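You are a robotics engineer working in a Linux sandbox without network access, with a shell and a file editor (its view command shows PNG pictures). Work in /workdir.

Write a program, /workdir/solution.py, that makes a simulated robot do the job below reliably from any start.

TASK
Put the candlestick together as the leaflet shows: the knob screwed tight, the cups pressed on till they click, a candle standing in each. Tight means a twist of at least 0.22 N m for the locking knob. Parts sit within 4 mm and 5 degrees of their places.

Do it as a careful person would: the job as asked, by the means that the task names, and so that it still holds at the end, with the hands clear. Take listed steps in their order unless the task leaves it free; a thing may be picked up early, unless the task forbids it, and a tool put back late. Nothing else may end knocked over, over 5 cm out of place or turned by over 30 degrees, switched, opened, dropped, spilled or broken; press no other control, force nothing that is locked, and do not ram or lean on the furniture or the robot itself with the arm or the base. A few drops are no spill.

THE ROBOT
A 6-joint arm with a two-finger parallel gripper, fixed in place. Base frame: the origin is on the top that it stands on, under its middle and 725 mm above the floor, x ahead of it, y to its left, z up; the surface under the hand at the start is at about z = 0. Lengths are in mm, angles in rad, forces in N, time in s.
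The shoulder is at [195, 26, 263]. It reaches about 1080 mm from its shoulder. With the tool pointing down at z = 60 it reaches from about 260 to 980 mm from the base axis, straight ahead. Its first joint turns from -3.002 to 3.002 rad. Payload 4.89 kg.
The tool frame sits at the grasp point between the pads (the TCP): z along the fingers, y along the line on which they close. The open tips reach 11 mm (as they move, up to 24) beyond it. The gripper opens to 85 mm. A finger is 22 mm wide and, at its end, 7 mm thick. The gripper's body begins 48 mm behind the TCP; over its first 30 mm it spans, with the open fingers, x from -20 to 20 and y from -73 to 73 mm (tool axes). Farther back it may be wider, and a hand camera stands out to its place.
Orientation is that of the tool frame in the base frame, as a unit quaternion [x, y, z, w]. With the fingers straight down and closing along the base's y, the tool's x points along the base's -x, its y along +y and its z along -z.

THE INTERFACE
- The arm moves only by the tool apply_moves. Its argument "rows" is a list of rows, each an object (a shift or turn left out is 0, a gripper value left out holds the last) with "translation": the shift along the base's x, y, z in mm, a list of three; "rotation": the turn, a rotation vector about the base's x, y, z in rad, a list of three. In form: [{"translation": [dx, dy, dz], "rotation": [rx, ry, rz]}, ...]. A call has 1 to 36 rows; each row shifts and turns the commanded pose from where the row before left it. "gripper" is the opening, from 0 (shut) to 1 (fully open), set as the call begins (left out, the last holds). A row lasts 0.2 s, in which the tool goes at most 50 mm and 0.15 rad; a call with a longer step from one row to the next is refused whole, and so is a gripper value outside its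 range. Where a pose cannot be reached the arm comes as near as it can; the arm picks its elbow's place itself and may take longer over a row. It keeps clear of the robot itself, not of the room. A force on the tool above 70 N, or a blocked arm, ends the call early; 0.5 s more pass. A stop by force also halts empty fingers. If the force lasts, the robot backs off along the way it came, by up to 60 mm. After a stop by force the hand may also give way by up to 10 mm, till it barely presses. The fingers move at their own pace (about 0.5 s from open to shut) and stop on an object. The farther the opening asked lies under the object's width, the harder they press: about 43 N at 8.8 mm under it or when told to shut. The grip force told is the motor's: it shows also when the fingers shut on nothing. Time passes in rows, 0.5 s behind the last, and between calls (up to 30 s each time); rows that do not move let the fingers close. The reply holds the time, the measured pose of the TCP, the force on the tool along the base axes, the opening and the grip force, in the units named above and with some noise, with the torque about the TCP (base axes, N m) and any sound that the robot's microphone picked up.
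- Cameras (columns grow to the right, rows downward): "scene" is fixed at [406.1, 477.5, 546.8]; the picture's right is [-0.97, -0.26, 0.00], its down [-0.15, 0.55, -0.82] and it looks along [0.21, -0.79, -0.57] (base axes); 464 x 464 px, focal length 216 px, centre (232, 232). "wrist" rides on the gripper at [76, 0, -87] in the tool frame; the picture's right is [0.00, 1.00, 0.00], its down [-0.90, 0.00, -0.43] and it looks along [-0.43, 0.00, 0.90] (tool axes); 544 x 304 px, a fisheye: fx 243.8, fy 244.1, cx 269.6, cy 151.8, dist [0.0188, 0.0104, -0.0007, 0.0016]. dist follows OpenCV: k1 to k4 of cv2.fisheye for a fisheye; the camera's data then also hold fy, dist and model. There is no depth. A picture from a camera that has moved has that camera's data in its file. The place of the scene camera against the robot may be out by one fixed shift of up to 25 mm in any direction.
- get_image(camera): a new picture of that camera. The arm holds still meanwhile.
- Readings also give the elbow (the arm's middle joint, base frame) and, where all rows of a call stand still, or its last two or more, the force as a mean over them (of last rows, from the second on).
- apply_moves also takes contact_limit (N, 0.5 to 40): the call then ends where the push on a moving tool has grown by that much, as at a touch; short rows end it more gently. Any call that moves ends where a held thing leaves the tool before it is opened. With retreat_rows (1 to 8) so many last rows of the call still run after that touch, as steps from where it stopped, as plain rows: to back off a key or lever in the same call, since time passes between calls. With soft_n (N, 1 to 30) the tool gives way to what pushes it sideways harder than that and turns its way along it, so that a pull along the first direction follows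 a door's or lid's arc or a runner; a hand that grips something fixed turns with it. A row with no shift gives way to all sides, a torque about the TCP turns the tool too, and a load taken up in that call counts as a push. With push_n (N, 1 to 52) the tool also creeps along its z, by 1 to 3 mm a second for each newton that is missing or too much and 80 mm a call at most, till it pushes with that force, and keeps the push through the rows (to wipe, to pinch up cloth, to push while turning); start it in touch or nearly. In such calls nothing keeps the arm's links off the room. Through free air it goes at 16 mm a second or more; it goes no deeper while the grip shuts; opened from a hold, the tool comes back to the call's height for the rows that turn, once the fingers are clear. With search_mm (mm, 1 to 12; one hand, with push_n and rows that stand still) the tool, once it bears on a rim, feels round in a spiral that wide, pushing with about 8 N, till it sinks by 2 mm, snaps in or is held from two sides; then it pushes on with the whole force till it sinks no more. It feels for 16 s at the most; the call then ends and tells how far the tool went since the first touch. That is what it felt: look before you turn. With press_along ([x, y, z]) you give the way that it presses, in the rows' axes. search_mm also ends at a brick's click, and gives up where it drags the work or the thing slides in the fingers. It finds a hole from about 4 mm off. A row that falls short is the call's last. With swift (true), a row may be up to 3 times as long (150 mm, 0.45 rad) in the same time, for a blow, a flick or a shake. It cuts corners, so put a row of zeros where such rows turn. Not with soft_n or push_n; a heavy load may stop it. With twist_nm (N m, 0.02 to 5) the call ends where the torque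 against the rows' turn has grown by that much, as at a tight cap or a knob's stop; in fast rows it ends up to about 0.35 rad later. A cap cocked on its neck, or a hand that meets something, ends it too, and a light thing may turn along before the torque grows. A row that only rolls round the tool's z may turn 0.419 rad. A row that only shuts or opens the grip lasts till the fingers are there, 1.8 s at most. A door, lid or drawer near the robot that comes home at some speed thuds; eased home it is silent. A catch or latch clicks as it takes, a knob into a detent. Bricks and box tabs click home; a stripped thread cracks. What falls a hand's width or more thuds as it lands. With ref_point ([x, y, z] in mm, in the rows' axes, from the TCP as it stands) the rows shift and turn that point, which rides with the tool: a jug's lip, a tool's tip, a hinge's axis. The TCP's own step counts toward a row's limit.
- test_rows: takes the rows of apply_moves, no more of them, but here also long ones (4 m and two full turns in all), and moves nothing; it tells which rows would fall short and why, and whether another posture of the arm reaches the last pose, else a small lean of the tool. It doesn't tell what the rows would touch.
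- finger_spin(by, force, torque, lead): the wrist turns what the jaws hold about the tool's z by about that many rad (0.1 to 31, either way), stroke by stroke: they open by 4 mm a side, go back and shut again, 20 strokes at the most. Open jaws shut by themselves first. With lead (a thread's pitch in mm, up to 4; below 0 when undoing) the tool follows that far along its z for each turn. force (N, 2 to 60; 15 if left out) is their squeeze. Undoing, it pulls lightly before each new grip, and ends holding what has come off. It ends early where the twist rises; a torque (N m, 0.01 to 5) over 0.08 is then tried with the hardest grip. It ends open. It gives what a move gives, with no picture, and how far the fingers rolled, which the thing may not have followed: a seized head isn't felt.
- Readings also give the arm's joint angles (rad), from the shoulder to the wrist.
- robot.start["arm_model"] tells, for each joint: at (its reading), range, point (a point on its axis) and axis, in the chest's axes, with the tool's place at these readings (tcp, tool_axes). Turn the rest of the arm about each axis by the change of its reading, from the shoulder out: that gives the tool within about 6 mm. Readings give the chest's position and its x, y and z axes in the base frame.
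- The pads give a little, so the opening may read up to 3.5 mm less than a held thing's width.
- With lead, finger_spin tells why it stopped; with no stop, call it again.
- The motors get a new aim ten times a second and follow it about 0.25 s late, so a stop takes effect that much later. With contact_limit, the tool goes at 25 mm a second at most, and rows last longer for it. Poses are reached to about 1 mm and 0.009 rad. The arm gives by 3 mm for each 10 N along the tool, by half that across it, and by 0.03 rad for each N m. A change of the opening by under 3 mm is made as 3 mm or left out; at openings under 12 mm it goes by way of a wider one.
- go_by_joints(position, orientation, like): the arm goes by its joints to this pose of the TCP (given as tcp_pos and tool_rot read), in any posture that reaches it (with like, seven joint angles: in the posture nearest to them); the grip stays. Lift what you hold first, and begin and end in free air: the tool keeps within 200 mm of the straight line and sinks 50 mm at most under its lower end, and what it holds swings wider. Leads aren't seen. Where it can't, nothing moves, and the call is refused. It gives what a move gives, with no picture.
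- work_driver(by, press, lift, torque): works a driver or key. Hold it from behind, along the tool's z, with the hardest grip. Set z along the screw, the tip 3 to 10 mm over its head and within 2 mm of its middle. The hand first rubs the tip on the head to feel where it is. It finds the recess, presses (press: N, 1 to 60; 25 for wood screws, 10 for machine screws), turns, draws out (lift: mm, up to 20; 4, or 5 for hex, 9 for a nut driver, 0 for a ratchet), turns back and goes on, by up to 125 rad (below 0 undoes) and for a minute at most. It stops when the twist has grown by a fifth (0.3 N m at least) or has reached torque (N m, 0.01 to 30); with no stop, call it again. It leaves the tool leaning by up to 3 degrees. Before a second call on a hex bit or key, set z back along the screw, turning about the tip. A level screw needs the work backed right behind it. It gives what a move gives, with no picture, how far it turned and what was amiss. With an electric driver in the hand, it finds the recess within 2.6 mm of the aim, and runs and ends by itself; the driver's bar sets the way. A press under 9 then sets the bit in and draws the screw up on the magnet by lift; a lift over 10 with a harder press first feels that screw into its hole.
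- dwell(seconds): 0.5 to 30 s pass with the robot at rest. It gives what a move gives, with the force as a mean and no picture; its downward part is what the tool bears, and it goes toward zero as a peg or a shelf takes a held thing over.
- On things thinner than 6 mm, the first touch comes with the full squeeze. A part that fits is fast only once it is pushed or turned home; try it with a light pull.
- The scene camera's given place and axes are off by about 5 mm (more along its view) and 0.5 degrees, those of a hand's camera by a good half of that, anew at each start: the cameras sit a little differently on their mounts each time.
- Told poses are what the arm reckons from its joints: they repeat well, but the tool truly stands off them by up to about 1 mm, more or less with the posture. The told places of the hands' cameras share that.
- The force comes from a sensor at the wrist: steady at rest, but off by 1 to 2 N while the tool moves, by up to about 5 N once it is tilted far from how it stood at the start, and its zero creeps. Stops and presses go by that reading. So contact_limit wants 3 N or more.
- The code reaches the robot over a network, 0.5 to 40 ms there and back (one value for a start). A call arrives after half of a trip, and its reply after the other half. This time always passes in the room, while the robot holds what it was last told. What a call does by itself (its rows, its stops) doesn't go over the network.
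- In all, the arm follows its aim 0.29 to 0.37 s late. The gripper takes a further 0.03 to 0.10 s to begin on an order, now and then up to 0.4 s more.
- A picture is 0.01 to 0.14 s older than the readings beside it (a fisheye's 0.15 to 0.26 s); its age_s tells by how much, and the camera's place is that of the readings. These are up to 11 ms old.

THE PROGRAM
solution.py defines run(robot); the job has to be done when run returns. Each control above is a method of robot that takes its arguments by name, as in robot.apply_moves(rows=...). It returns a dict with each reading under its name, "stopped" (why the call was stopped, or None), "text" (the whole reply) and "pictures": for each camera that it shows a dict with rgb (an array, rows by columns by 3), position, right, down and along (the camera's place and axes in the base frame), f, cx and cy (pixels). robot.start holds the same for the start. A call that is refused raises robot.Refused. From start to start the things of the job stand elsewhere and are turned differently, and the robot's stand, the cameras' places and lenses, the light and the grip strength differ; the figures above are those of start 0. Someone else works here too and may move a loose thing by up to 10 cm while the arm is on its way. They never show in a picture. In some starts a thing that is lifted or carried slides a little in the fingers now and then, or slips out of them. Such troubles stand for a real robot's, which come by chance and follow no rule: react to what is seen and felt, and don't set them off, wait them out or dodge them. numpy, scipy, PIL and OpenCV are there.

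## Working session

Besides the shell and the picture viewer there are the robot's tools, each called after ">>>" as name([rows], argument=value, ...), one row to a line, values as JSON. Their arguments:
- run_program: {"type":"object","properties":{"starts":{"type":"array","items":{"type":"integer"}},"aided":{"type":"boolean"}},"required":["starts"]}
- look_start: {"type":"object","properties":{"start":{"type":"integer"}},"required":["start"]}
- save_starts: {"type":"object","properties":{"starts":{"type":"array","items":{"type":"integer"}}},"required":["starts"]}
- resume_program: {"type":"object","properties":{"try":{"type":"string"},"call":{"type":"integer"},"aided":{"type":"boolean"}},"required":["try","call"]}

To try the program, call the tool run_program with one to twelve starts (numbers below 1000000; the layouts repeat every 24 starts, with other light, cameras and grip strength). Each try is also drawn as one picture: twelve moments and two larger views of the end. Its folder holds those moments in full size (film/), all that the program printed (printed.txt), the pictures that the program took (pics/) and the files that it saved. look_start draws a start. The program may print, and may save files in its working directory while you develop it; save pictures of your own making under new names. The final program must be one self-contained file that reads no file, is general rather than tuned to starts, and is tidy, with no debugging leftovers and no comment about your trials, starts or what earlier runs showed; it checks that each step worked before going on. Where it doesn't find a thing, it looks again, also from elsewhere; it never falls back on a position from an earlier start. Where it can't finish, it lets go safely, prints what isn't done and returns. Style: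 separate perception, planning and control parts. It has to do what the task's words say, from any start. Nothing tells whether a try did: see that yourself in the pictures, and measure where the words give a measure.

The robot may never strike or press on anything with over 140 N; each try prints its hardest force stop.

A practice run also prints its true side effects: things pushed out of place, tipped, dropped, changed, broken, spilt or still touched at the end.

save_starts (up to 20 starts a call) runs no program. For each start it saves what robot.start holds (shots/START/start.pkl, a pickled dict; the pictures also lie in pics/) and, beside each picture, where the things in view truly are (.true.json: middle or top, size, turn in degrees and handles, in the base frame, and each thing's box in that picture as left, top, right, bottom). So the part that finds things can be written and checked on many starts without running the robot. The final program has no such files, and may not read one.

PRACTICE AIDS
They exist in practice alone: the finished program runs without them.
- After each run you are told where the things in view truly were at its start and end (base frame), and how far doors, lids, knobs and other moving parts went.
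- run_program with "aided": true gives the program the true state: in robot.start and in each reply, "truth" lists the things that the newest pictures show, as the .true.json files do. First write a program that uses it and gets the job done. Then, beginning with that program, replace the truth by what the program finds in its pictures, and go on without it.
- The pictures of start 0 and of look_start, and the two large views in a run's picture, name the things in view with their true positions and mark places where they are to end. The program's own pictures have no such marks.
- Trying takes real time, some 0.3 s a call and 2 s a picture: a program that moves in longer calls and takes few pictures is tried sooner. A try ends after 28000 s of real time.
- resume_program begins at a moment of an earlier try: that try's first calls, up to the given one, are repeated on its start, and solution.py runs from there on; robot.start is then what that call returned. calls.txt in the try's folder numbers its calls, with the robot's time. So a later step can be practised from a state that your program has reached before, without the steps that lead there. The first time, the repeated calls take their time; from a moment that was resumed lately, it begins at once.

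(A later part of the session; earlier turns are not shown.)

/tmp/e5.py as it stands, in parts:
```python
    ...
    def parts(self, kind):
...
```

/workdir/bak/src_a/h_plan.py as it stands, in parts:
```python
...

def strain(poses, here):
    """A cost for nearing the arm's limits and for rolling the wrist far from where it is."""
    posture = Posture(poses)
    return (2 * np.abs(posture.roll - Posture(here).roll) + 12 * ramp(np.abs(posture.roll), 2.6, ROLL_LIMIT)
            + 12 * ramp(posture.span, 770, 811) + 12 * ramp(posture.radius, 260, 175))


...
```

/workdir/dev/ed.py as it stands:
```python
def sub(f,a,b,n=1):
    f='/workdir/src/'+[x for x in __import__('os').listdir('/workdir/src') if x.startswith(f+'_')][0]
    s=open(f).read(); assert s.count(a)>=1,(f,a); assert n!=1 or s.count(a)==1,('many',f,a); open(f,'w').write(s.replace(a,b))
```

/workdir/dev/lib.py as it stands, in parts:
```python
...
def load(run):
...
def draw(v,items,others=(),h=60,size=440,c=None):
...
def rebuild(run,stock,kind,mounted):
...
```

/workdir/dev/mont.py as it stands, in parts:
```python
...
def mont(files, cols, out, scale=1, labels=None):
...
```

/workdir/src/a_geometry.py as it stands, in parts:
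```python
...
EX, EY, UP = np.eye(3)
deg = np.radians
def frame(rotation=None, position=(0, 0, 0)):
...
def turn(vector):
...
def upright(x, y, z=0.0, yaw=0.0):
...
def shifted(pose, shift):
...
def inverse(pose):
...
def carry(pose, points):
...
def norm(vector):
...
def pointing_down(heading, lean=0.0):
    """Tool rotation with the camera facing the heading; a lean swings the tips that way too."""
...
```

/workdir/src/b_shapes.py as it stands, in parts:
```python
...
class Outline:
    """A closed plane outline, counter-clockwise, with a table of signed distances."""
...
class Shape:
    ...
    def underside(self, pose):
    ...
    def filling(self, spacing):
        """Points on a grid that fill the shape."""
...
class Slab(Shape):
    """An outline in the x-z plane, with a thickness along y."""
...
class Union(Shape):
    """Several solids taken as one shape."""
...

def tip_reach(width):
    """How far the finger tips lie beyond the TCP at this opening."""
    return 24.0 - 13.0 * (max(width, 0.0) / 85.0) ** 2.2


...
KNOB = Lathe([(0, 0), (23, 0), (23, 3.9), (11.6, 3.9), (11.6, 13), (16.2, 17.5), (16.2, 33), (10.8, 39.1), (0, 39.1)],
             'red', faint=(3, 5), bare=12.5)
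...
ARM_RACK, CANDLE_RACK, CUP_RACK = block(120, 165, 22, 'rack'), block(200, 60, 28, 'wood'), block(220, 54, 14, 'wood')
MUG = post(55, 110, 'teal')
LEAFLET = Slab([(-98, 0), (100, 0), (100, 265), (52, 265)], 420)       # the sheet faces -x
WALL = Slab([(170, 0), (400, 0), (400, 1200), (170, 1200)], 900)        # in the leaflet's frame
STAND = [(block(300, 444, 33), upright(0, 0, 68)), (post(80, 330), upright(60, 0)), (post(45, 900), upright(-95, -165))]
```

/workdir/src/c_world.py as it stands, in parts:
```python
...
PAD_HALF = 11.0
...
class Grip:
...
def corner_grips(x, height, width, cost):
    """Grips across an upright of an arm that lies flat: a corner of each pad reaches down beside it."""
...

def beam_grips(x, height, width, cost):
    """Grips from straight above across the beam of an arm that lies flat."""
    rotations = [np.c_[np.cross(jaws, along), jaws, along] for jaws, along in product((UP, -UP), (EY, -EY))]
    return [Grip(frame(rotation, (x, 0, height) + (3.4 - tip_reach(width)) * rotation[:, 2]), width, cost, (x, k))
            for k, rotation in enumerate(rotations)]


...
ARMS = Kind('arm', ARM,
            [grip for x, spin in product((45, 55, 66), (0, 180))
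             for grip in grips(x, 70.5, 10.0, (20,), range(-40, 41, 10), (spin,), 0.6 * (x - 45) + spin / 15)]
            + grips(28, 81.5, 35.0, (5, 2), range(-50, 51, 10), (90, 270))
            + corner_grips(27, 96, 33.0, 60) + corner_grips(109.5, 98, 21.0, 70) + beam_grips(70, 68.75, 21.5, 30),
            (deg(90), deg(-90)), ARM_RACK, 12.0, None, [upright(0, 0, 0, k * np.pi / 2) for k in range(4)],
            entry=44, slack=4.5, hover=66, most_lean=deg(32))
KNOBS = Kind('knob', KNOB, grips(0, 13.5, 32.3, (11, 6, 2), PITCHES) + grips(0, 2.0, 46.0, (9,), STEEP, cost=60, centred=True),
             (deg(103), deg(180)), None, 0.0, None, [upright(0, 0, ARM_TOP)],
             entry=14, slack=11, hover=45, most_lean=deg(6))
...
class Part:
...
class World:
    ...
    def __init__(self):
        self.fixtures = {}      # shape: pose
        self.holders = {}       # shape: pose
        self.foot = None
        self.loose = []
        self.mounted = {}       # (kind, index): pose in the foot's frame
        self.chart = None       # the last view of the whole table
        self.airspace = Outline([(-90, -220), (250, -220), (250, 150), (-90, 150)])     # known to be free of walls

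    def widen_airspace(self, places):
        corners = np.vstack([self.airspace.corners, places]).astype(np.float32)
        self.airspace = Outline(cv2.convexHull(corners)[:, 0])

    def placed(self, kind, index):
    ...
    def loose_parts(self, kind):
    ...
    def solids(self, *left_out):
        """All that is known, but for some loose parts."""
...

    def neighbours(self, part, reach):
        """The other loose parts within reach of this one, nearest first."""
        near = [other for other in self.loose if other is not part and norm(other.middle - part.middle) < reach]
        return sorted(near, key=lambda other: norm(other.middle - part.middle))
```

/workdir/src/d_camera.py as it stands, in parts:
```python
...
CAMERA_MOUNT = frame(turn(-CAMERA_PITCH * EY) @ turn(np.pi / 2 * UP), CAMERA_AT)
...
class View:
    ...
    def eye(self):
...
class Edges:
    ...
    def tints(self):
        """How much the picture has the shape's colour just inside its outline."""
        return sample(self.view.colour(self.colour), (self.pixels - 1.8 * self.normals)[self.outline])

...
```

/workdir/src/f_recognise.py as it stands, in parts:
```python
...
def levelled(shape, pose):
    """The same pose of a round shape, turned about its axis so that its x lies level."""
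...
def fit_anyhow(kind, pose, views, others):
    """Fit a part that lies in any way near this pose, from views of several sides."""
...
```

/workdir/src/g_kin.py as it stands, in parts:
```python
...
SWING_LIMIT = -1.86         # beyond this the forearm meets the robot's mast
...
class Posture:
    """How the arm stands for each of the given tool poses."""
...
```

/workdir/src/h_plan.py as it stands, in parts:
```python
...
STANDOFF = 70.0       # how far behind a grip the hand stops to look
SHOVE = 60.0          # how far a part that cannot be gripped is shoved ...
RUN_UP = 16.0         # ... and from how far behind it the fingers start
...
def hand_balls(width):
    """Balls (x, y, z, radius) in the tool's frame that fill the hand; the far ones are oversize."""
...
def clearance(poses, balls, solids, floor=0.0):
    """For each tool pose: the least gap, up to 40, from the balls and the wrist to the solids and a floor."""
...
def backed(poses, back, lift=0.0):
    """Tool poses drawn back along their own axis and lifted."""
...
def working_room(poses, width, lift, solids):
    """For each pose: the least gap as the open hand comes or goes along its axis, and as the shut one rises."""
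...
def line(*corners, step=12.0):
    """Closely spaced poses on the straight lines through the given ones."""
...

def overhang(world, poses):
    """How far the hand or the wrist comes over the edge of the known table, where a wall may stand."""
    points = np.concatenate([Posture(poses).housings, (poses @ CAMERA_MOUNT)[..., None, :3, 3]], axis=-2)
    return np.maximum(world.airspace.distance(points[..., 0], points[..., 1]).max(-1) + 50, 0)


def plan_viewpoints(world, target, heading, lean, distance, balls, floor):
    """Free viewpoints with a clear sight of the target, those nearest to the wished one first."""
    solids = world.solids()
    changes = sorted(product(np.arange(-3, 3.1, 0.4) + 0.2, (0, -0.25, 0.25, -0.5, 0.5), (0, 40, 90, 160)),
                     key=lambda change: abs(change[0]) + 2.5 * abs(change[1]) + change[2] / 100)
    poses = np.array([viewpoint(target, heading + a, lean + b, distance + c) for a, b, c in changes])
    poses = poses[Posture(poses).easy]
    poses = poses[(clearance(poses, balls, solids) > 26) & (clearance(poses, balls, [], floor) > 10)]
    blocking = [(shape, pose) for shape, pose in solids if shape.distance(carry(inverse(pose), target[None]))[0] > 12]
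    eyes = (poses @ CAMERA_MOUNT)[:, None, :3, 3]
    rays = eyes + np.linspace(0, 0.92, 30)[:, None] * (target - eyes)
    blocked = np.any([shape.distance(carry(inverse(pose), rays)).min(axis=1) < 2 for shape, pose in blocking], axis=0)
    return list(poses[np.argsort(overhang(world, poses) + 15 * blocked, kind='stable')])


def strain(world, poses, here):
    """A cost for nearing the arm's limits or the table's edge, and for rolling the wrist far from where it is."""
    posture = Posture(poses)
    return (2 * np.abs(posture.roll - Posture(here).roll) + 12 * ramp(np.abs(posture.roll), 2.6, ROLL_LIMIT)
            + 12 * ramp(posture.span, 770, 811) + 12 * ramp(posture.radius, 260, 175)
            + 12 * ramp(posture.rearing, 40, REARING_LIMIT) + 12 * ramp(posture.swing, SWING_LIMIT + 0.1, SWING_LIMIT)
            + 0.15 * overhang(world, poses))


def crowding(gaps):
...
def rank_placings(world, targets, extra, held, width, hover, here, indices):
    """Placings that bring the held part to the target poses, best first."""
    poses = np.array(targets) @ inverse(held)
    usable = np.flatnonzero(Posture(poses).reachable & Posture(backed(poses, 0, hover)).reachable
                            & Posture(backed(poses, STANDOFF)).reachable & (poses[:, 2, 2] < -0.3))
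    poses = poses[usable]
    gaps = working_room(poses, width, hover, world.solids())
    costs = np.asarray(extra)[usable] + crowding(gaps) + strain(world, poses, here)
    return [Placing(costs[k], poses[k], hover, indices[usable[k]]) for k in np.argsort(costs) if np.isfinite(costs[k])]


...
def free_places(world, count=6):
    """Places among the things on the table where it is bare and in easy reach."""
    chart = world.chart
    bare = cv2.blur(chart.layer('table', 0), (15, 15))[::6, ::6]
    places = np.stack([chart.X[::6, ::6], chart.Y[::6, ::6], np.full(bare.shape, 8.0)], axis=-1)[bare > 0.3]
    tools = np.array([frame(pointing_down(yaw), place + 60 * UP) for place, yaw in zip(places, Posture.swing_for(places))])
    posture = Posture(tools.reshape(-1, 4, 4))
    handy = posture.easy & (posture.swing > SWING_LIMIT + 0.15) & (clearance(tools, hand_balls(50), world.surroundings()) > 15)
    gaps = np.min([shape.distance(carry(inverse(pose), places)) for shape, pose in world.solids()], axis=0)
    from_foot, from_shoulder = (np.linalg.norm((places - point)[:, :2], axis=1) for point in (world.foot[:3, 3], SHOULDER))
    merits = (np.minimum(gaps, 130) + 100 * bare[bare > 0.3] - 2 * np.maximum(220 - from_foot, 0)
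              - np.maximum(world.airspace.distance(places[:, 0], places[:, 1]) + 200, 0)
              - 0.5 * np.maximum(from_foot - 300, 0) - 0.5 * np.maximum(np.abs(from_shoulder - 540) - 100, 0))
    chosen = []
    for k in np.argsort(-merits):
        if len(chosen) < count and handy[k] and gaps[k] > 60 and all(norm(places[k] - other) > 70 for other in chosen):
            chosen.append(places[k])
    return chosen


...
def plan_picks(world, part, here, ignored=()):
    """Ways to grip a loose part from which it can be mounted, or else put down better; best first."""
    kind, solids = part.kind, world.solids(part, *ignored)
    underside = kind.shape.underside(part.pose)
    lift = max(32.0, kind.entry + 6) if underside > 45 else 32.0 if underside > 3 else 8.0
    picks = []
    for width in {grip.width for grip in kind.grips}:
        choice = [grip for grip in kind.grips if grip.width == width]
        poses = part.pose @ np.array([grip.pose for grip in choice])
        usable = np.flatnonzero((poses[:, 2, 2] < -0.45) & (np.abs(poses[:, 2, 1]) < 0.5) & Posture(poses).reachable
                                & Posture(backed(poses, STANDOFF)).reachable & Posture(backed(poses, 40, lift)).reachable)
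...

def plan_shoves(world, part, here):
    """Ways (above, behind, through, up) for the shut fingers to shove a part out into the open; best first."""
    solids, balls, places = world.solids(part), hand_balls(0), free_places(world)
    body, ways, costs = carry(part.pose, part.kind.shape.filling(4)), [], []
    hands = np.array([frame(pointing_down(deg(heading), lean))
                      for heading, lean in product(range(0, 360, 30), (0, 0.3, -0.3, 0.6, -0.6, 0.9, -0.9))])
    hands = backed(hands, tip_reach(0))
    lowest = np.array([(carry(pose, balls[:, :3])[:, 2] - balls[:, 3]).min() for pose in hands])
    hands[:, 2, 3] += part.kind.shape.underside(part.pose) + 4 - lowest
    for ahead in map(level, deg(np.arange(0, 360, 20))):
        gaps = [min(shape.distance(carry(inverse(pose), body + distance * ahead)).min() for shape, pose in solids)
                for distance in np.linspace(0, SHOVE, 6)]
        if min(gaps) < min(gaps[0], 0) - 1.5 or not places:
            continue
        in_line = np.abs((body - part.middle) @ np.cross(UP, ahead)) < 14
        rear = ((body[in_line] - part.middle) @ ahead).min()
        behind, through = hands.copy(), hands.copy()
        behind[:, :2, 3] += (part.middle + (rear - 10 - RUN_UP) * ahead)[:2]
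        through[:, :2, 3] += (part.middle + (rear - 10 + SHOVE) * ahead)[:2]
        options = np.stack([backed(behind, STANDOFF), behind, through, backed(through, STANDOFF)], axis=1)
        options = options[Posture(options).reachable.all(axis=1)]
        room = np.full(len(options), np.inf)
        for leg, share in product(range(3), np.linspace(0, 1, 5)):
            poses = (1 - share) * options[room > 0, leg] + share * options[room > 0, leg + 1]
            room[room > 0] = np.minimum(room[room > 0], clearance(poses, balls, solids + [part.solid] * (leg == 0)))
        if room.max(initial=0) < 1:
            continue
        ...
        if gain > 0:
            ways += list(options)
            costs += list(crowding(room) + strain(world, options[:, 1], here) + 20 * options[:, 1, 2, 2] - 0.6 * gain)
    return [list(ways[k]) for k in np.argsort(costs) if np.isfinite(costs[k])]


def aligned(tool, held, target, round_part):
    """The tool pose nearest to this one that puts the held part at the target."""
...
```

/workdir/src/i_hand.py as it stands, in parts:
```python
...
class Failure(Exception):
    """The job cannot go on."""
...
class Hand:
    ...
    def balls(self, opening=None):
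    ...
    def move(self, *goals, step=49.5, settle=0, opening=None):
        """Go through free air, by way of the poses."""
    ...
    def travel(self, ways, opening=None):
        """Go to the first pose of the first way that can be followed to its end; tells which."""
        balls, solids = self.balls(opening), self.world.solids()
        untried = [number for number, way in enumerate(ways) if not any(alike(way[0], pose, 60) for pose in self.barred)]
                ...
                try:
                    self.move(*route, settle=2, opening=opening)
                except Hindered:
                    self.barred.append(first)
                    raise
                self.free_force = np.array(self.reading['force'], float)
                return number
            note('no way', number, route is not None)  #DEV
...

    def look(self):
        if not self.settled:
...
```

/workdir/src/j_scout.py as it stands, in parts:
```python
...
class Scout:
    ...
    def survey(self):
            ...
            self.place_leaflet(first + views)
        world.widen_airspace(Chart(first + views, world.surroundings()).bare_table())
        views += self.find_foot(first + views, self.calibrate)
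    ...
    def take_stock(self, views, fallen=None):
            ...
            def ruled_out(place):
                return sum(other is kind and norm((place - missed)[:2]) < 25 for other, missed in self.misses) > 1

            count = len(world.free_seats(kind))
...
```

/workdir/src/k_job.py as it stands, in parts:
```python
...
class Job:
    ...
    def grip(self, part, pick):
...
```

View /workdir/view/a.png

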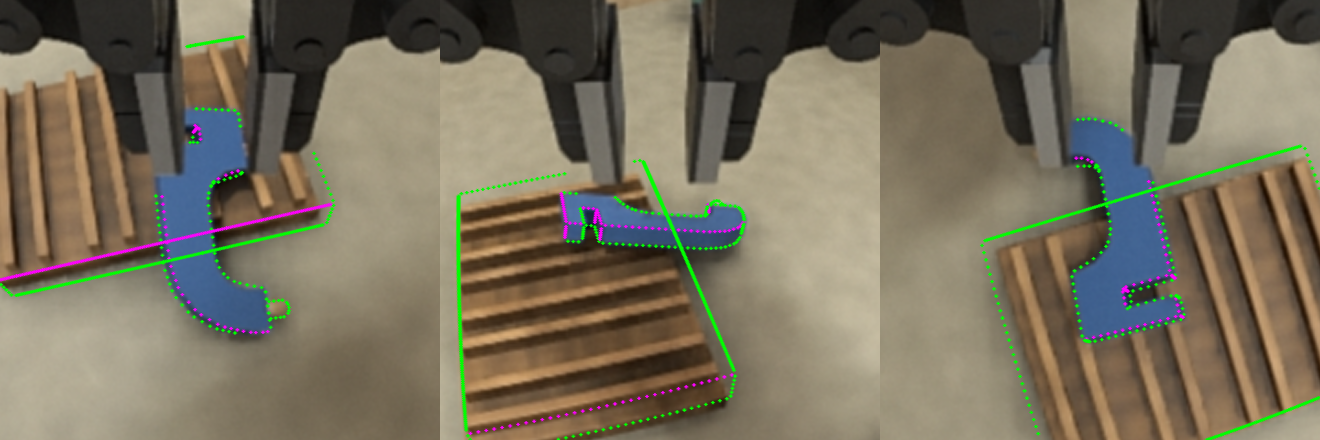

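```bash
cd /workdir/dev; python3 - <<'EOF'
from ed import sub
sub('c','''def beam_grips(x, height, width, cost):
    """Grips from straight above across the beam of an arm that lies flat."""
    rotations = [np.c_[np.cross(jaws, along), jaws, along] for jaws, along in product((UP, -UP), (EY, -EY))]
    return [Grip(frame(rotation, (x, 0, height) + (3.4 - tip_reach(width)) * rotation[:, 2]), width, cost, (x, k))
            for k, rotation in enumerate(rotations)]
''','''def flat_grips(x, height, slant, width, cost):
    """Grips from above across a limb of an arm that lies flat; the jaws close at a slant to the arm's length."""
    found, across = [], turn(deg(slant) * EY) @ EX
    for side, face, pitch, depth in product((1, -1), (1, -1), (0, 15, -15, 30, -30), (3.4, 0.0)):
        jaws, down = side * across, face * EY
        rotation = turn(deg(pitch) * across) @ np.c_[np.cross(jaws, down), jaws, down]
        back = tip_reach(width) + (PAD_HALF * abs(np.sin(deg(pitch))) - depth) / np.cos(deg(pitch))
        found.append(Grip(frame(rotation, (x, 0, height) - back * rotation[:, 2]), width,
                          cost + abs(pitch) + 10 * (3.4 - depth), (x, slant, side, face, pitch, depth)))
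    return found
''')
sub('c','''            + corner_grips(27, 96, 33.0, 60) + corner_grips(109.5, 98, 21.0, 70) + beam_grips(70, 68.75, 21.5, 30),''',
'''            + corner_grips(27, 96, 33.0, 60) + corner_grips(109.5, 98, 21.0, 70)
            + flat_grips(70, 68.75, 90, 21.5, 30) + flat_grips(99.3, 74.6, 38, 22.0, 70)
            + flat_grips(108.3, 92, 14, 21.0, 80) + flat_grips(27, 92, 0, 33.0, 80),''')
sub('b','''LEAFLET = Slab([(-98, 0), (100, 0), (100, 265), (52, 265)], 420)       # the sheet faces -x
''','''LEAFLET = Union([(Slab([(-98, 0), (-80, 0), (70, 265), (52, 265)], 420), np.eye(4)),       # the sheet faces -x
                 (Slab([(-98, 0), (100, 0), (100, 265), (52, 265)], 340), np.eye(4))])
''')
sub('b','''def tip_reach(width):''','''class Beyond(Shape):
    """All the space outside an outline on the table, from a little way beyond it."""

    def __init__(self, corners):
        self.outline = Outline(corners)
        super().__init__([(-1e4, -1e4, 0), (1e4, 1e4, 0)])

    def distance(self, points):
        return 30 - self.outline.distance(points[..., 0], points[..., 1])


def tip_reach(width):''')
sub('c','''        self.airspace = Outline([(-90, -220), (250, -220), (250, 150), (-90, 150)])     # known to be free of walls

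    def widen_airspace(self, places):
        corners = np.vstack([self.airspace.corners, places]).astype(np.float32)
        self.airspace = Outline(cv2.convexHull(corners)[:, 0])
''','''        self.beyond = None      # the space outside the table as seen so far, where a wall may stand

    def widen_table(self, places):
        known = self.beyond.outline.corners if self.beyond else [(-90, -220), (250, -220), (250, 150), (-90, 150)]
        self.beyond = Beyond(cv2.convexHull(np.vstack([known, places]).astype(np.float32))[:, 0])
''')
sub('c','''    def neighbours(self, part, reach):''','''    def obstacles(self, *left_out):
        """All that the arm has to keep clear of, but for some loose parts."""
        return self.solids(*left_out) + ([(self.beyond, np.eye(4))] if self.beyond else [])

    def neighbours(self, part, reach):''')
sub('h','''def overhang(world, poses):
    """How far the hand or the wrist comes over the edge of the known table, where a wall may stand."""
    points = np.concatenate([Posture(poses).housings, (poses @ CAMERA_MOUNT)[..., None, :3, 3]], axis=-2)
    return np.maximum(world.airspace.distance(points[..., 0], points[..., 1]).max(-1) + 50, 0)


''','')
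sub('h','''    solids = world.solids()
    changes =''','''    solids = world.obstacles()
    changes =''')
sub('h','''    return list(poses[np.argsort(overhang(world, poses) + 15 * blocked, kind='stable')])''','''    return list(poses[np.argsort(blocked, kind='stable')])''')
sub('h','''def strain(world, poses, here):
    """A cost for nearing the arm's limits or the table's edge, and for rolling the wrist far from where it is."""''','''def strain(poses, here):
    """A cost for nearing the arm's limits, and for rolling the wrist far from where it is."""''')
sub('h','''SWING_LIMIT + 0.1, SWING_LIMIT)
            + 0.15 * overhang(world, poses))''','''SWING_LIMIT + 0.1, SWING_LIMIT))''')
sub('h','strain(world, ','strain(',0)
sub('h','''working_room(poses, width, hover, world.solids())''','''working_room(poses, width, hover, world.obstacles())''')
sub('h','''np.maximum(world.airspace.distance(places[:, 0], places[:, 1]) + 200, 0)''','''np.maximum(230 - world.beyond.distance(places), 0)''')
sub('h','''    kind, solids = part.kind, world.solids(part, *ignored)''','''    kind, solids = part.kind, world.obstacles(part, *ignored)''')
sub('h','''    solids, balls, places = world.solids(part), hand_balls(0), free_places(world)''','''    solids, balls, places = world.obstacles(part), hand_balls(0), free_places(world)''')
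sub('h','''    hands[:, 2, 3] += part.kind.shape.underside(part.pose) + 4 - lowest
''','''    hands[:, 2, 3] -= lowest
''')
sub('h','''    for ahead in map(level, deg(np.arange(0, 360, 20))):
''','''    heights = np.arange(part.kind.shape.underside(part.pose) + 4, body[:, 2].max() - 2, 10)[:4]
    for ahead, height in product(map(level, deg(np.arange(0, 360, 20))), heights):
''')
sub('h','''        if min(gaps) < min(gaps[0], 0) - 1.5 or not places:
            continue
        in_line = np.abs((body - part.middle) @ np.cross(UP, ahead)) < 14
''','''        in_line = (np.abs((body - part.middle) @ np.cross(UP, ahead)) < 14) & (body[:, 2] > height)
        if min(gaps) < min(gaps[0], 0) - 1.5 or not places or not in_line.any():
            continue
''')
sub('h','''        behind, through = hands.copy(), hands.copy()
''','''        behind, through = backed(hands, 0, height), backed(hands, 0, height)
''')
sub('h','''20 * options[:, 1, 2, 2] - 0.6 * gain)''','''20 * options[:, 1, 2, 2] + height - 0.6 * gain)''')
sub('i','''self.balls(opening), self.world.solids()''','''self.balls(opening), self.world.obstacles()''')
sub('i','''                try:
                    self.move(*route, settle=2, opening=opening)
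                except Hindered:
                    self.barred.append(first)
                    raise
                self.free_force''','''                self.follow(route, opening)
                self.free_force''')
sub('i','''    def look(self):''','''    def follow(self, route, opening):
        """Go along a route; if something is in the way, go back along it and keep off its goal from now on."""
        poses = line(self.pose, *route, step=48.0)
        try:
            self.move(*route, settle=2, opening=opening)
        except Hindered:
            self.barred.append(route[-1])
            reached = np.argmin([norm((pose - self.pose) * [200, 200, 200, 1]) for pose in poses])
            self.move(*poses[:reached][::-1], step=25, settle=2)
            if len(self.barred) > MOST_KNOCKS:
                raise Failure('the arm keeps meeting things that it does not see') from None
            raise

    def look(self):''')
sub('i','''GIVE = ''','''MOST_KNOCKS = 3
GIVE = ''')
sub('j','world.widen_airspace(','world.widen_table(',0)
sub('j','''                return sum(other is kind and norm((place - missed)[:2]) < 25 for other, missed in self.misses) > 1
''','''                misses = sum(other is kind and norm((place - missed)[:2]) < 25 for other, missed in self.misses)
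                return misses > 1 or world.beyond.distance(place) < 10
''')
EOF
grep -n airspace ../src/*.py; cat > t29.py <<'EOF'
from lib import *
here=frame(pointing_down(0),(450,-200,300))
def show(w,p):
    t=time.time(); P=plan_picks(w,p,here); print('picks %.1f'%(time.time()-t),len(P),[(round(q.cost),q.grip.family) for q in P[:4]])
    t=time.time(); P=plan_shoves(w,p,here); print('shoves %.1f'%(time.time()-t),len(P),[(q[1][:3,3].round(),(q[2]-q[1])[:2,3].round()) for q in P[:3]])
V,w,S=rebuild('030_start303',[137,140,143,146,149,152],ARMS,[(ARMS,0),(ARMS,2)])
p=min(w.loose_parts(ARMS),key=lambda p:norm(p.middle-[798,-369,22]))
p.pose,w.holders[ARM_RACK]=pickle.load(open('/tmp/303.pkl','rb')); show(w,p)
V,w,S=rebuild('030_start287',[167,170,173,176,179],KNOBS,[(ARMS,k) for k in range(4)])
p=w.loose_parts(KNOBS)[0]
for ks,c in (((182,185,188),(585,-287)),((206,209,212),(548,-306))):
    f=fit_anyhow(KNOBS,upright(*c),[V[k] for k in ks],w.solids(p)); p.pose=levelled(KNOB,f.pose); print(f.quality,carry(inverse(w.fixtures[LEAFLET]),p.middle)); show(w,p)
mont([draw(V[k],[p.solid,(LEAFLET,w.fixtures[LEAFLET])],h=150) for k in (182,185,188,206,209,212)],3,'/workdir/view/a.png',1)
EOF
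sed -i 's/view.colour(self.colour), (self.pixels/view.colour(self.colour), (self.pixels/' ../src/d_camera.py; python3 t29.py
```

```text
picks 1.1 14 [(417, (108.3, 14, -1, 1, 15, 3.4)), (431, (108.3, 14, -1, 1, 30, 3.4)), (434, (108.3, 14, -1, 1, 15, 0.0)), (440, (99.3, 38, -1, 1, 15, 0.0))]
shoves 33.5 848 [(array([ 819., -386.,   49.]), array([-71.,  26.])), (array([ 819., -386.,   49.]), array([-71.,  26.])), (array([ 816., -391.,   49.]), array([-71.,  26.]))]
0.7514450867052023 [ 39.2  225.63  19.66]
picks 0.9 13 [(140, (0, 2, -60, None, 32.3)), (340, (0, 6, -70, None, 32.3)), (361, (0, 2, -70, None, 32.3)), (361, (0, 11, -70, None, 32.3))]
shoves 40.6 117 [(array([ 628., -307.,   45.]), array([-58.,  49.])), (array([ 626., -311.,   50.]), array([-58.,  49.])), (array([ 615., -322.,   50.]), array([-38.,  66.]))]
0.8445229681978799 [ -5.31 219.    18.9 ]
picks 0.3 4 [(374, (0, 2, -70, None, 32.3)), (376, (0, 2, -80, None, 32.3)), (385, (0, 2, -70, None, 32.3)), (394, (0, 2, 70, None, 32.3))]
shoves 16.9 39 [(array([ 585., -319.,   45.]), array([-58.,  49.])), (array([ 599., -306.,   27.]), array([-71.,  26.])), (array([ 599., -306.,   35.]), array([-71.,  26.]))]
```

View /workdir/view/a.png

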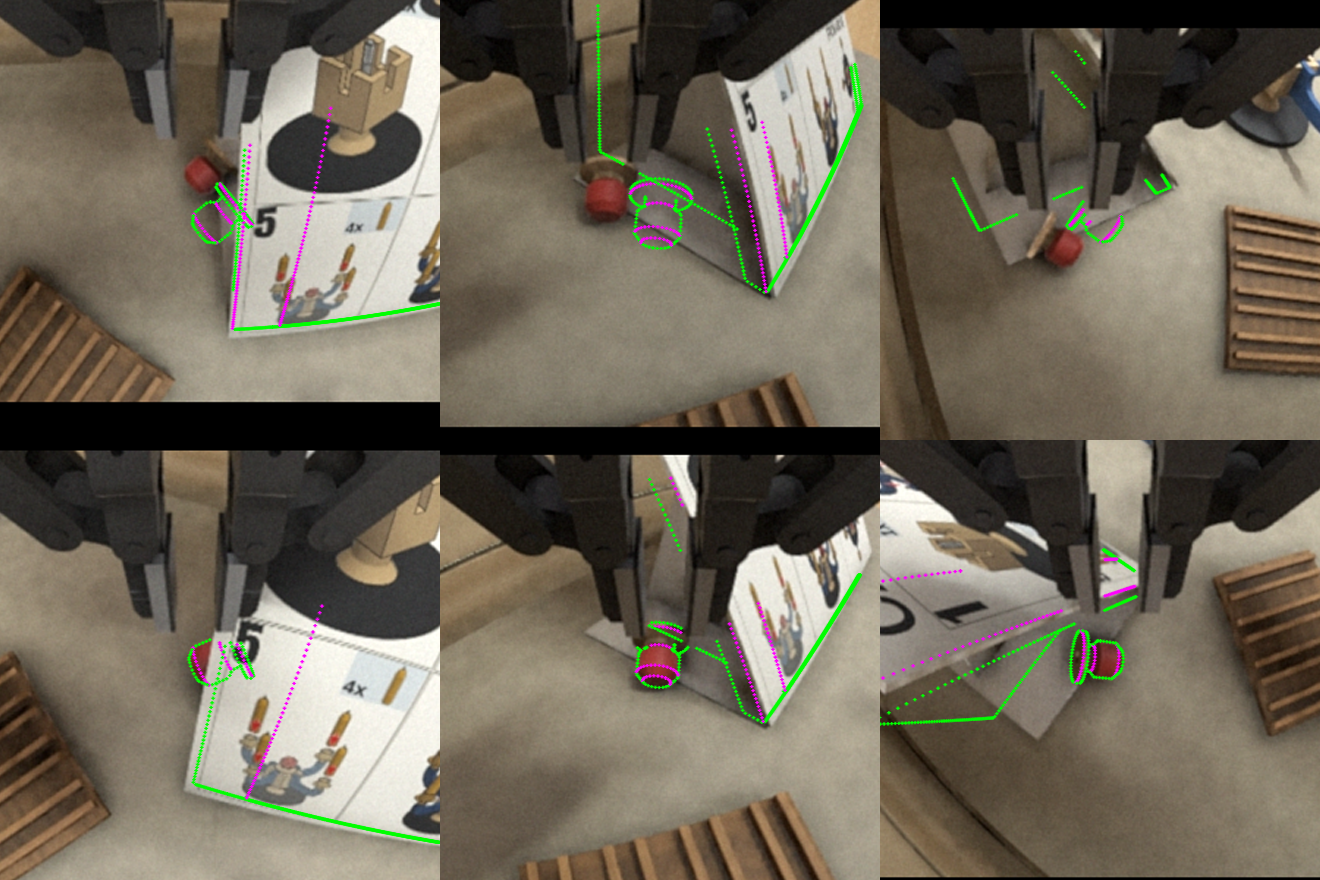

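```bash
cd /workdir/dev; python3 - <<'EOF'
from ed import sub
s=open('/workdir/src/h_plan.py').read()
a=s.index('def plan_shoves('); b=s.index('def aligned(')
s=s[:a]+'''def shoving_ways(part, ahead, solids):
    """Ways (above, behind, through, up) for the shut fingers to shove a part along, and the room on each."""
    body, balls = carry(part.pose, part.kind.shape.filling(4)), hand_balls(0)
    hands = np.array([frame(pointing_down(deg(heading), lean))
                      for heading, lean in product(range(0, 360, 30), (0, 0.3, -0.3, 0.6, -0.6, 0.9, -0.9))])
    hands = backed(hands, tip_reach(0))
    hands[:, 2, 3] -= [(carry(pose, balls[:, :3])[:, 2] - balls[:, 3]).min() for pose in hands]
    body = body[np.abs((body - part.middle) @ np.cross(UP, ahead)) < 14]
    ways = [np.zeros((0, 4, 4, 4))]
    for height in np.arange(part.kind.shape.underside(part.pose) + 4, body[:, 2].max(initial=0) - 2, 12)[:3]:
        rear = ((body[body[:, 2] > height] - part.middle) @ ahead).min() - 10
        behind, through = backed(hands, 0, height), backed(hands, 0, height)
        behind[:, :2, 3] += (part.middle + (rear - RUN_UP) * ahead)[:2]
        through[:, :2, 3] += (part.middle + (rear + SHOVE) * ahead)[:2]
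        ways.append(np.stack([backed(behind, STANDOFF), behind, through, backed(through, STANDOFF)], axis=1))
    ways = np.concatenate(ways)
    ways = ways[Posture(ways).reachable.all(axis=1)]
    room = np.full(len(ways), np.inf)
    for leg, share in product(range(3), np.linspace(0, 1, 5)):
        poses = (1 - share) * ways[room > 0, leg] + share * ways[room > 0, leg + 1]
        room[room > 0] = np.minimum(room[room > 0], clearance(poses, balls, solids + [part.solid] * (leg == 0)))
    return ways, room


def plan_shoves(world, part, here):
    """Ways to shove a part out into the open, best first."""
    solids, places = world.obstacles(part), free_places(world)
    body, found, costs = carry(part.pose, part.kind.shape.filling(4)), [], []
    for ahead in map(level, deg(np.arange(0, 360, 20))):
        gaps = [min(shape.distance(carry(inverse(pose), body + distance * ahead)).min() for shape, pose in solids)
                for distance in np.linspace(0, SHOVE, 6)]
        if min(gaps) < min(gaps[0], 0) - 1.5 or not places:
            continue
        ways, room = shoving_ways(part, ahead, solids)
        if room.max(initial=0) < 1:
            continue
        moved = Part(part.kind, shifted(part.pose, SHOVE * ahead))
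        before, after = (min(norm(p.middle - place) for place in places) for p in (part, moved))
        gain = before - after + 150 * bool(plan_picks(world, moved, here, [part]))
        if gain > 0:
            behind = ways[:, 1]
            found += list(ways)
            costs += list(crowding(room) + strain(behind, here) + 20 * behind[:, 2, 2] + behind[:, 2, 3] - 0.6 * gain)
    return [list(found[k]) for k in np.argsort(costs) if np.isfinite(costs[k])]


'''+s[b:]
open('/workdir/src/h_plan.py','w').write(s)
sub('i','''            self.barred.append(route[-1])
            reached = np.argmin([norm((pose - self.pose) * [200, 200, 200, 1]) for pose in poses])
            self.move(*poses[:reached][::-1], step=25, settle=2)
            if len(self.barred) > MOST_KNOCKS:
                raise Failure('the arm keeps meeting things that it does not see') from None
            raise
''','''            self.barred.append(route[-1])
            if len(self.barred) > MOST_KNOCKS:
                raise Failure('the arm keeps meeting things that it does not see') from None
            reached = np.argmin([norm((pose - self.pose) * [200, 200, 200, 1]) for pose in poses])
            self.move(*poses[:reached][::-1], step=25, settle=2)
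            raise
''')
EOF
python3 t29.py; cat t12.py | head -50
```

```text
picks 1.2 14 [(417, (108.3, 14, -1, 1, 15, 3.4)), (431, (108.3, 14, -1, 1, 30, 3.4)), (434, (108.3, 14, -1, 1, 15, 0.0)), (440, (99.3, 38, -1, 1, 15, 0.0))]
shoves 17.7 455 [(array([ 823., -379.,   51.]), array([-71.,  26.])), (array([ 823., -379.,   51.]), array([-71.,  26.])), (array([ 823., -379.,   51.]), array([-71.,  26.]))]
0.7514450867052023 [ 39.2  225.63  19.66]
picks 0.9 13 [(140, (0, 2, -60, None, 32.3)), (340, (0, 6, -70, None, 32.3)), (361, (0, 2, -70, None, 32.3)), (361, (0, 11, -70, None, 32.3))]
shoves 12.1 89 [(array([ 624., -309.,   54.]), array([-58.,  49.])), (array([ 628., -307.,   47.]), array([-58.,  49.])), (array([ 640., -284.,   30.]), array([-76.,   0.]))]
0.8445229681978799 [ -5.31 219.    18.9 ]
picks 0.3 4 [(374, (0, 2, -70, None, 32.3)), (376, (0, 2, -80, None, 32.3)), (385, (0, 2, -70, None, 32.3)), (394, (0, 2, 70, None, 32.3))]
shoves 7.1 27 [(array([ 599., -306.,   27.]), array([-71.,  26.])), (array([ 599., -306.,   39.]), array([-71.,  26.])), (array([ 585., -319.,   47.]), array([-58.,  49.]))]
from lib import *
KN={'candlestick arm':ARMS,'taper candle':CANDLES,'locking knob':KNOBS,'candle cup':CUPS}
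class FakeChart:
    X,Y=Chart.X,Chart.Y
    def layer(s,*a): return np.ones(s.X.shape,np.float32)
def world_of(s):
    T=layout(s); w=World(); w.chart=FakeChart()
    R=glob.glob(f'/workdir/runs/01[12]_start{s}')
    if R: T=pickle.load(open(R[0]+'/truth.pkl','rb'))
    for t in T:
        n=t['name']; c=t['centre']; y=deg(t['yaw'])
        if n in KN:
            k=KN[n]
            if t['tilt']<3: w.loose.append(Part(k,resting(k.shape,c,y*bool(k.shape.period),0,t['foot_top_z'][0])))
            else: w.loose.append(Part(k,pickle.load(open(f'/tmp/any_{os.path.basename(R[0])}_{t["tilt"]}.pkl','rb'))))
        elif 'foot' in n: w.foot=upright(*c[:2],0,y)
        elif n=='leaflet': L=upright(*c[:2],0,y+np.pi/2); w.fixtures.update({LEAFLET:L,WALL:L})
        elif n=='arm holder': w.holders[ARM_RACK]=upright(*c[:2],0,y+np.pi/2)
        elif n=='cup holder': w.holders[CUP_RACK]=upright(*c[:2],0,y)
        elif n=='candle holder': w.holders[CANDLE_RACK]=upright(*c[:2],0,y)
    w.widen_airspace(np.array([np.array(t['centre'][:2])+200*level(a)[:2] for t in T for a in np.arange(0,6.2,.5)]))
    return w
if __name__=='__main__':
  for s in map(int,sys.argv[1:]):
    w=world_of(s); here=frame(pointing_down(0),(450,-200,300)); out=[]; RR=[]; t0=time.time()
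    for k in KINDS:
        out.append(k.name+':')
        for p in sorted([p for p in w.loose if p.kind is k],key=lambda p:norm(p.middle-w.foot[:3,3])):
            P=plan_picks(w,p,here)
            if not P: out.append(f'NONE{p.middle.round()}T{np.degrees(tilt_of(p.pose)):.0f}'); continue
            n=next((n for n,b in enumerate(P[:40]) if (r:=plan_route(here,backed(b.tool,STANDOFF),hand_balls(round(b.grip.width+SPARE)),w.solids()))),-1)
            b=P[n]; w.loose.remove(p); M=plan_mounts(w,k,inverse(b.grip.pose),b.grip.width,b.tool)
            if r: RR.append(Posture(np.array(r)).rearing.max())
            o=f'{b.cost:.0f}'+(f'{b.grip.family[1:3]}' if b.grip.family[2] else '')+('R' if b.grip.family[3]==180 else '')+(f'#{n}' if n else '')
            if tilt_of(p.pose)>.1: o+=f'T{np.degrees(tilt_of(p.pose)):.0f}lean{180-np.degrees(tilt_of(b.tool)):.0f}'
            if not M:
                M=plan_put_downs(w,k,inverse(b.grip.pose),b.grip.width,b.tool,free_places(w),tilt_of(p.pose)); o+=f'->down{np.degrees(tilt_of(M[0].tool@inverse(b.grip.pose))):.0f}'
            balls=np.vstack([hand_balls(round(b.grip.width)),part_balls(k.shape,inverse(b.grip.pose))])
            n=next((n for n,m in enumerate(M[:40]) if (r:=plan_route(backed(b.tool,40,b.lift),backed(m.tool,0,k.hover),balls,w.solids()))),-1)
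            if r: RR.append(Posture(np.array(r)).rearing.max())
            o+=f'@{n}' if n else ''; M=M[n:]
            out.append(o); here=backed(M[0].tool,STANDOFF)
            i=M[0].index if M[0].index is not None else w.free_seats(k)[0]
            w.mounted[k,i]=inverse(w.foot)@w.seat(k,i)
        for i in w.free_seats(k): w.mounted[k,i]=inverse(w.foot)@w.seat(k,i)
    print(s,' '.join(out),f'{time.time()-t0:.0f}s rear',np.sort(RR)[-3:].round())
```

```bash
cd /workdir; ls; wc -l src/*.py; cat dev/mk.sh; cat dev/drop.py; cat dev/harness.py; ls runs
```

```text
bak
dev
pics
runs
shots
solution.py
src
start0
view
   105 src/a_geometry.py
   262 src/b_shapes.py
   181 src/c_world.py
   263 src/d_camera.py
   109 src/e_chart.py
   183 src/f_recognise.py
    64 src/g_kin.py
   333 src/h_plan.py
   155 src/i_hand.py
   229 src/j_scout.py
   351 src/k_job.py
  2235 total
#!/bin/bash
cd /workdir; cat src/[a-z]_*.py dev/harness.py "$@" > solution.py

# dev only: lets parts fall now and then
PATIENCE=60
_rng=None
_move=Hand.move
def _dropping(self,*goals,**kw):
    global _rng
    if _rng is None: _rng=np.random.default_rng(int(abs(self.robot.start['tcp_pos'][0]*10+self.robot.start['pictures']['scene']['position'][0]*10)))
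    h=self.held
    if h and kw.get('settle')==2 and goals and not getattr(h,'diced',0):
        h.diced=1
        if _rng.random()<DROP.get(h.kind.name,0):
            rows=rows_through([self.pose,*goals]); k=int(_rng.integers(0,6))
            if k: self.run(rows[:k])
            self.robot.apply_moves(rows=[STILL]*3,gripper=(self.width+15)/85)
            note('DROPPED',h.kind.name,self.pose[:3,3])
            self.run([STILL]*3,max(self.held_width-12,0))
    return _move(self,*goals,**kw)
Hand.move=_dropping
_ex=Scout.examine
def _examine(self,part):
    r=_ex(self,part); T=self.hand.robot.truth
    if T:
        T=sorted([t for t in T if t['name'].endswith(part.kind.name)],key=lambda t:norm(np.array(t['centre'])-part.middle))[:1]
        note('truth',[(np.array(t['centre']),t['tilt']) for t in T])
    return r
Scout.examine=_examine
DROP={'arm':0.3,'knob':0.5,'cup':0.3,'candle':0.3}
import pickle as _pk
np.set_printoptions(precision=2,suppress=True,linewidth=200)
class Spy:
    """dev only: logs calls and saves pictures"""
    def __init__(s,robot,verbose=True):
        s.r=robot; s.start=robot.start; s.Refused=robot.Refused; s.n=0; s.last=robot.start; s.truth=robot.start.get('truth'); s.verbose=verbose
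        s.log=open('log.txt','w')
        _pk.dump(dict(robot.start),open('start.pkl','wb'))
    def __getattr__(s,name):
        def f(**kw):
            s.n+=1
            r=getattr(s.r,name)(**kw)
            if r.get('truth') is not None: s.truth=r['truth']
            if name=='get_image':
                _pk.dump(dict(r['pictures'][kw['camera']],width=s.last['grip_width'],tcp=s.last['tcp_pos'],rot=s.last['tool_rot'],truth=r.get('truth')),open(f'v{s.n:03d}.pkl','wb'))
                s.log.write(f'[{s.n}] picture {kw["camera"]}\n')
            elif name=='test_rows': s.log.write(f'[{s.n}] test {r["text"]}\n')
            else:
                s.last=r
                skip=('time','tcp_pos','tool_rot','force:','torque','grip_','joint','elbow','chest')
                extra=' | '.join(l for l in r['text'].split('\n') if not l.startswith(skip))
                o={k:v for k,v in kw.items() if k!='rows'}
                s.log.write(f"[{s.n}] t={r['time']} {name} {len(kw.get('rows',[]))} {o} p={r['tcp_pos']} R={r['tool_rot']} q={r['joint angles'][:2]} F={r['force']} M={r['torque']} w={r['grip_width']} g={r['grip_force']} stopped={r['stopped']} {extra}\n")
            s.log.flush()
            return r
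        return f
    def say(s,*a):
        s.log.write('   # '+' '.join(str(x) for x in a)+'\n'); s.log.flush()
    def things(s,name): return [t for t in s.truth if name in t['name']]
_SPY=[]
def spy(robot):
    _SPY.append(Spy(robot)); return _SPY[-1]
def _fmt(x):
    if isinstance(x,(float,np.floating)): return f'{x:.2f}'
    if isinstance(x,np.ndarray): return '['+' '.join(f'{v:.1f}' for v in x.ravel())+']'
    if isinstance(x,(tuple,list)): return '('+' '.join(_fmt(v) for v in x)+')'
    return str(x)
def note(*a):
    if _SPY: _SPY[-1].say(*[_fmt(x) for x in a])
002_start1
004_start16
005_start9
006_start9
007_start9
008_start9
009_start9
010_start9
011_start1
011_start10
011_start4
012_start0
012_start12
012_start20
012_start22
012_start3
012_start5
012_start6
012_start8
013_start0
013_start13
013_start20
013_start9
014_start0
014_start1
014_start10
014_start12
014_start16
014_start4
015_start0
016_start4
017_start100
017_start101
017_start102
017_start107
017_start108
017_start112
018_start13
018_start2
018_start7
018_start9
019_start2
019_start7
019_start9
020_start123
020_start125
020_start127
020_start128
020_start132
020_start134
020_start135
020_start136
020_start137
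020_start139
020_start141
020_start142
025_start141
025_start485
025_start487
025_start494
025_start510
025_start511
025_start521
025_start533
026_start219
026_start221
026_start223
026_start228
026_start231
026_start232
026_start237
026_start238
027_start223
028_start240
028_start241
028_start242
028_start244
028_start246
028_start249
028_start250
028_start254
029_start272
029_start275
029_start277
029_start281
029_start282
029_start283
029_start284
029_start287
030_start272
030_start282
030_start287
030_start290
030_start293
030_start297
030_start300
030_start303
```

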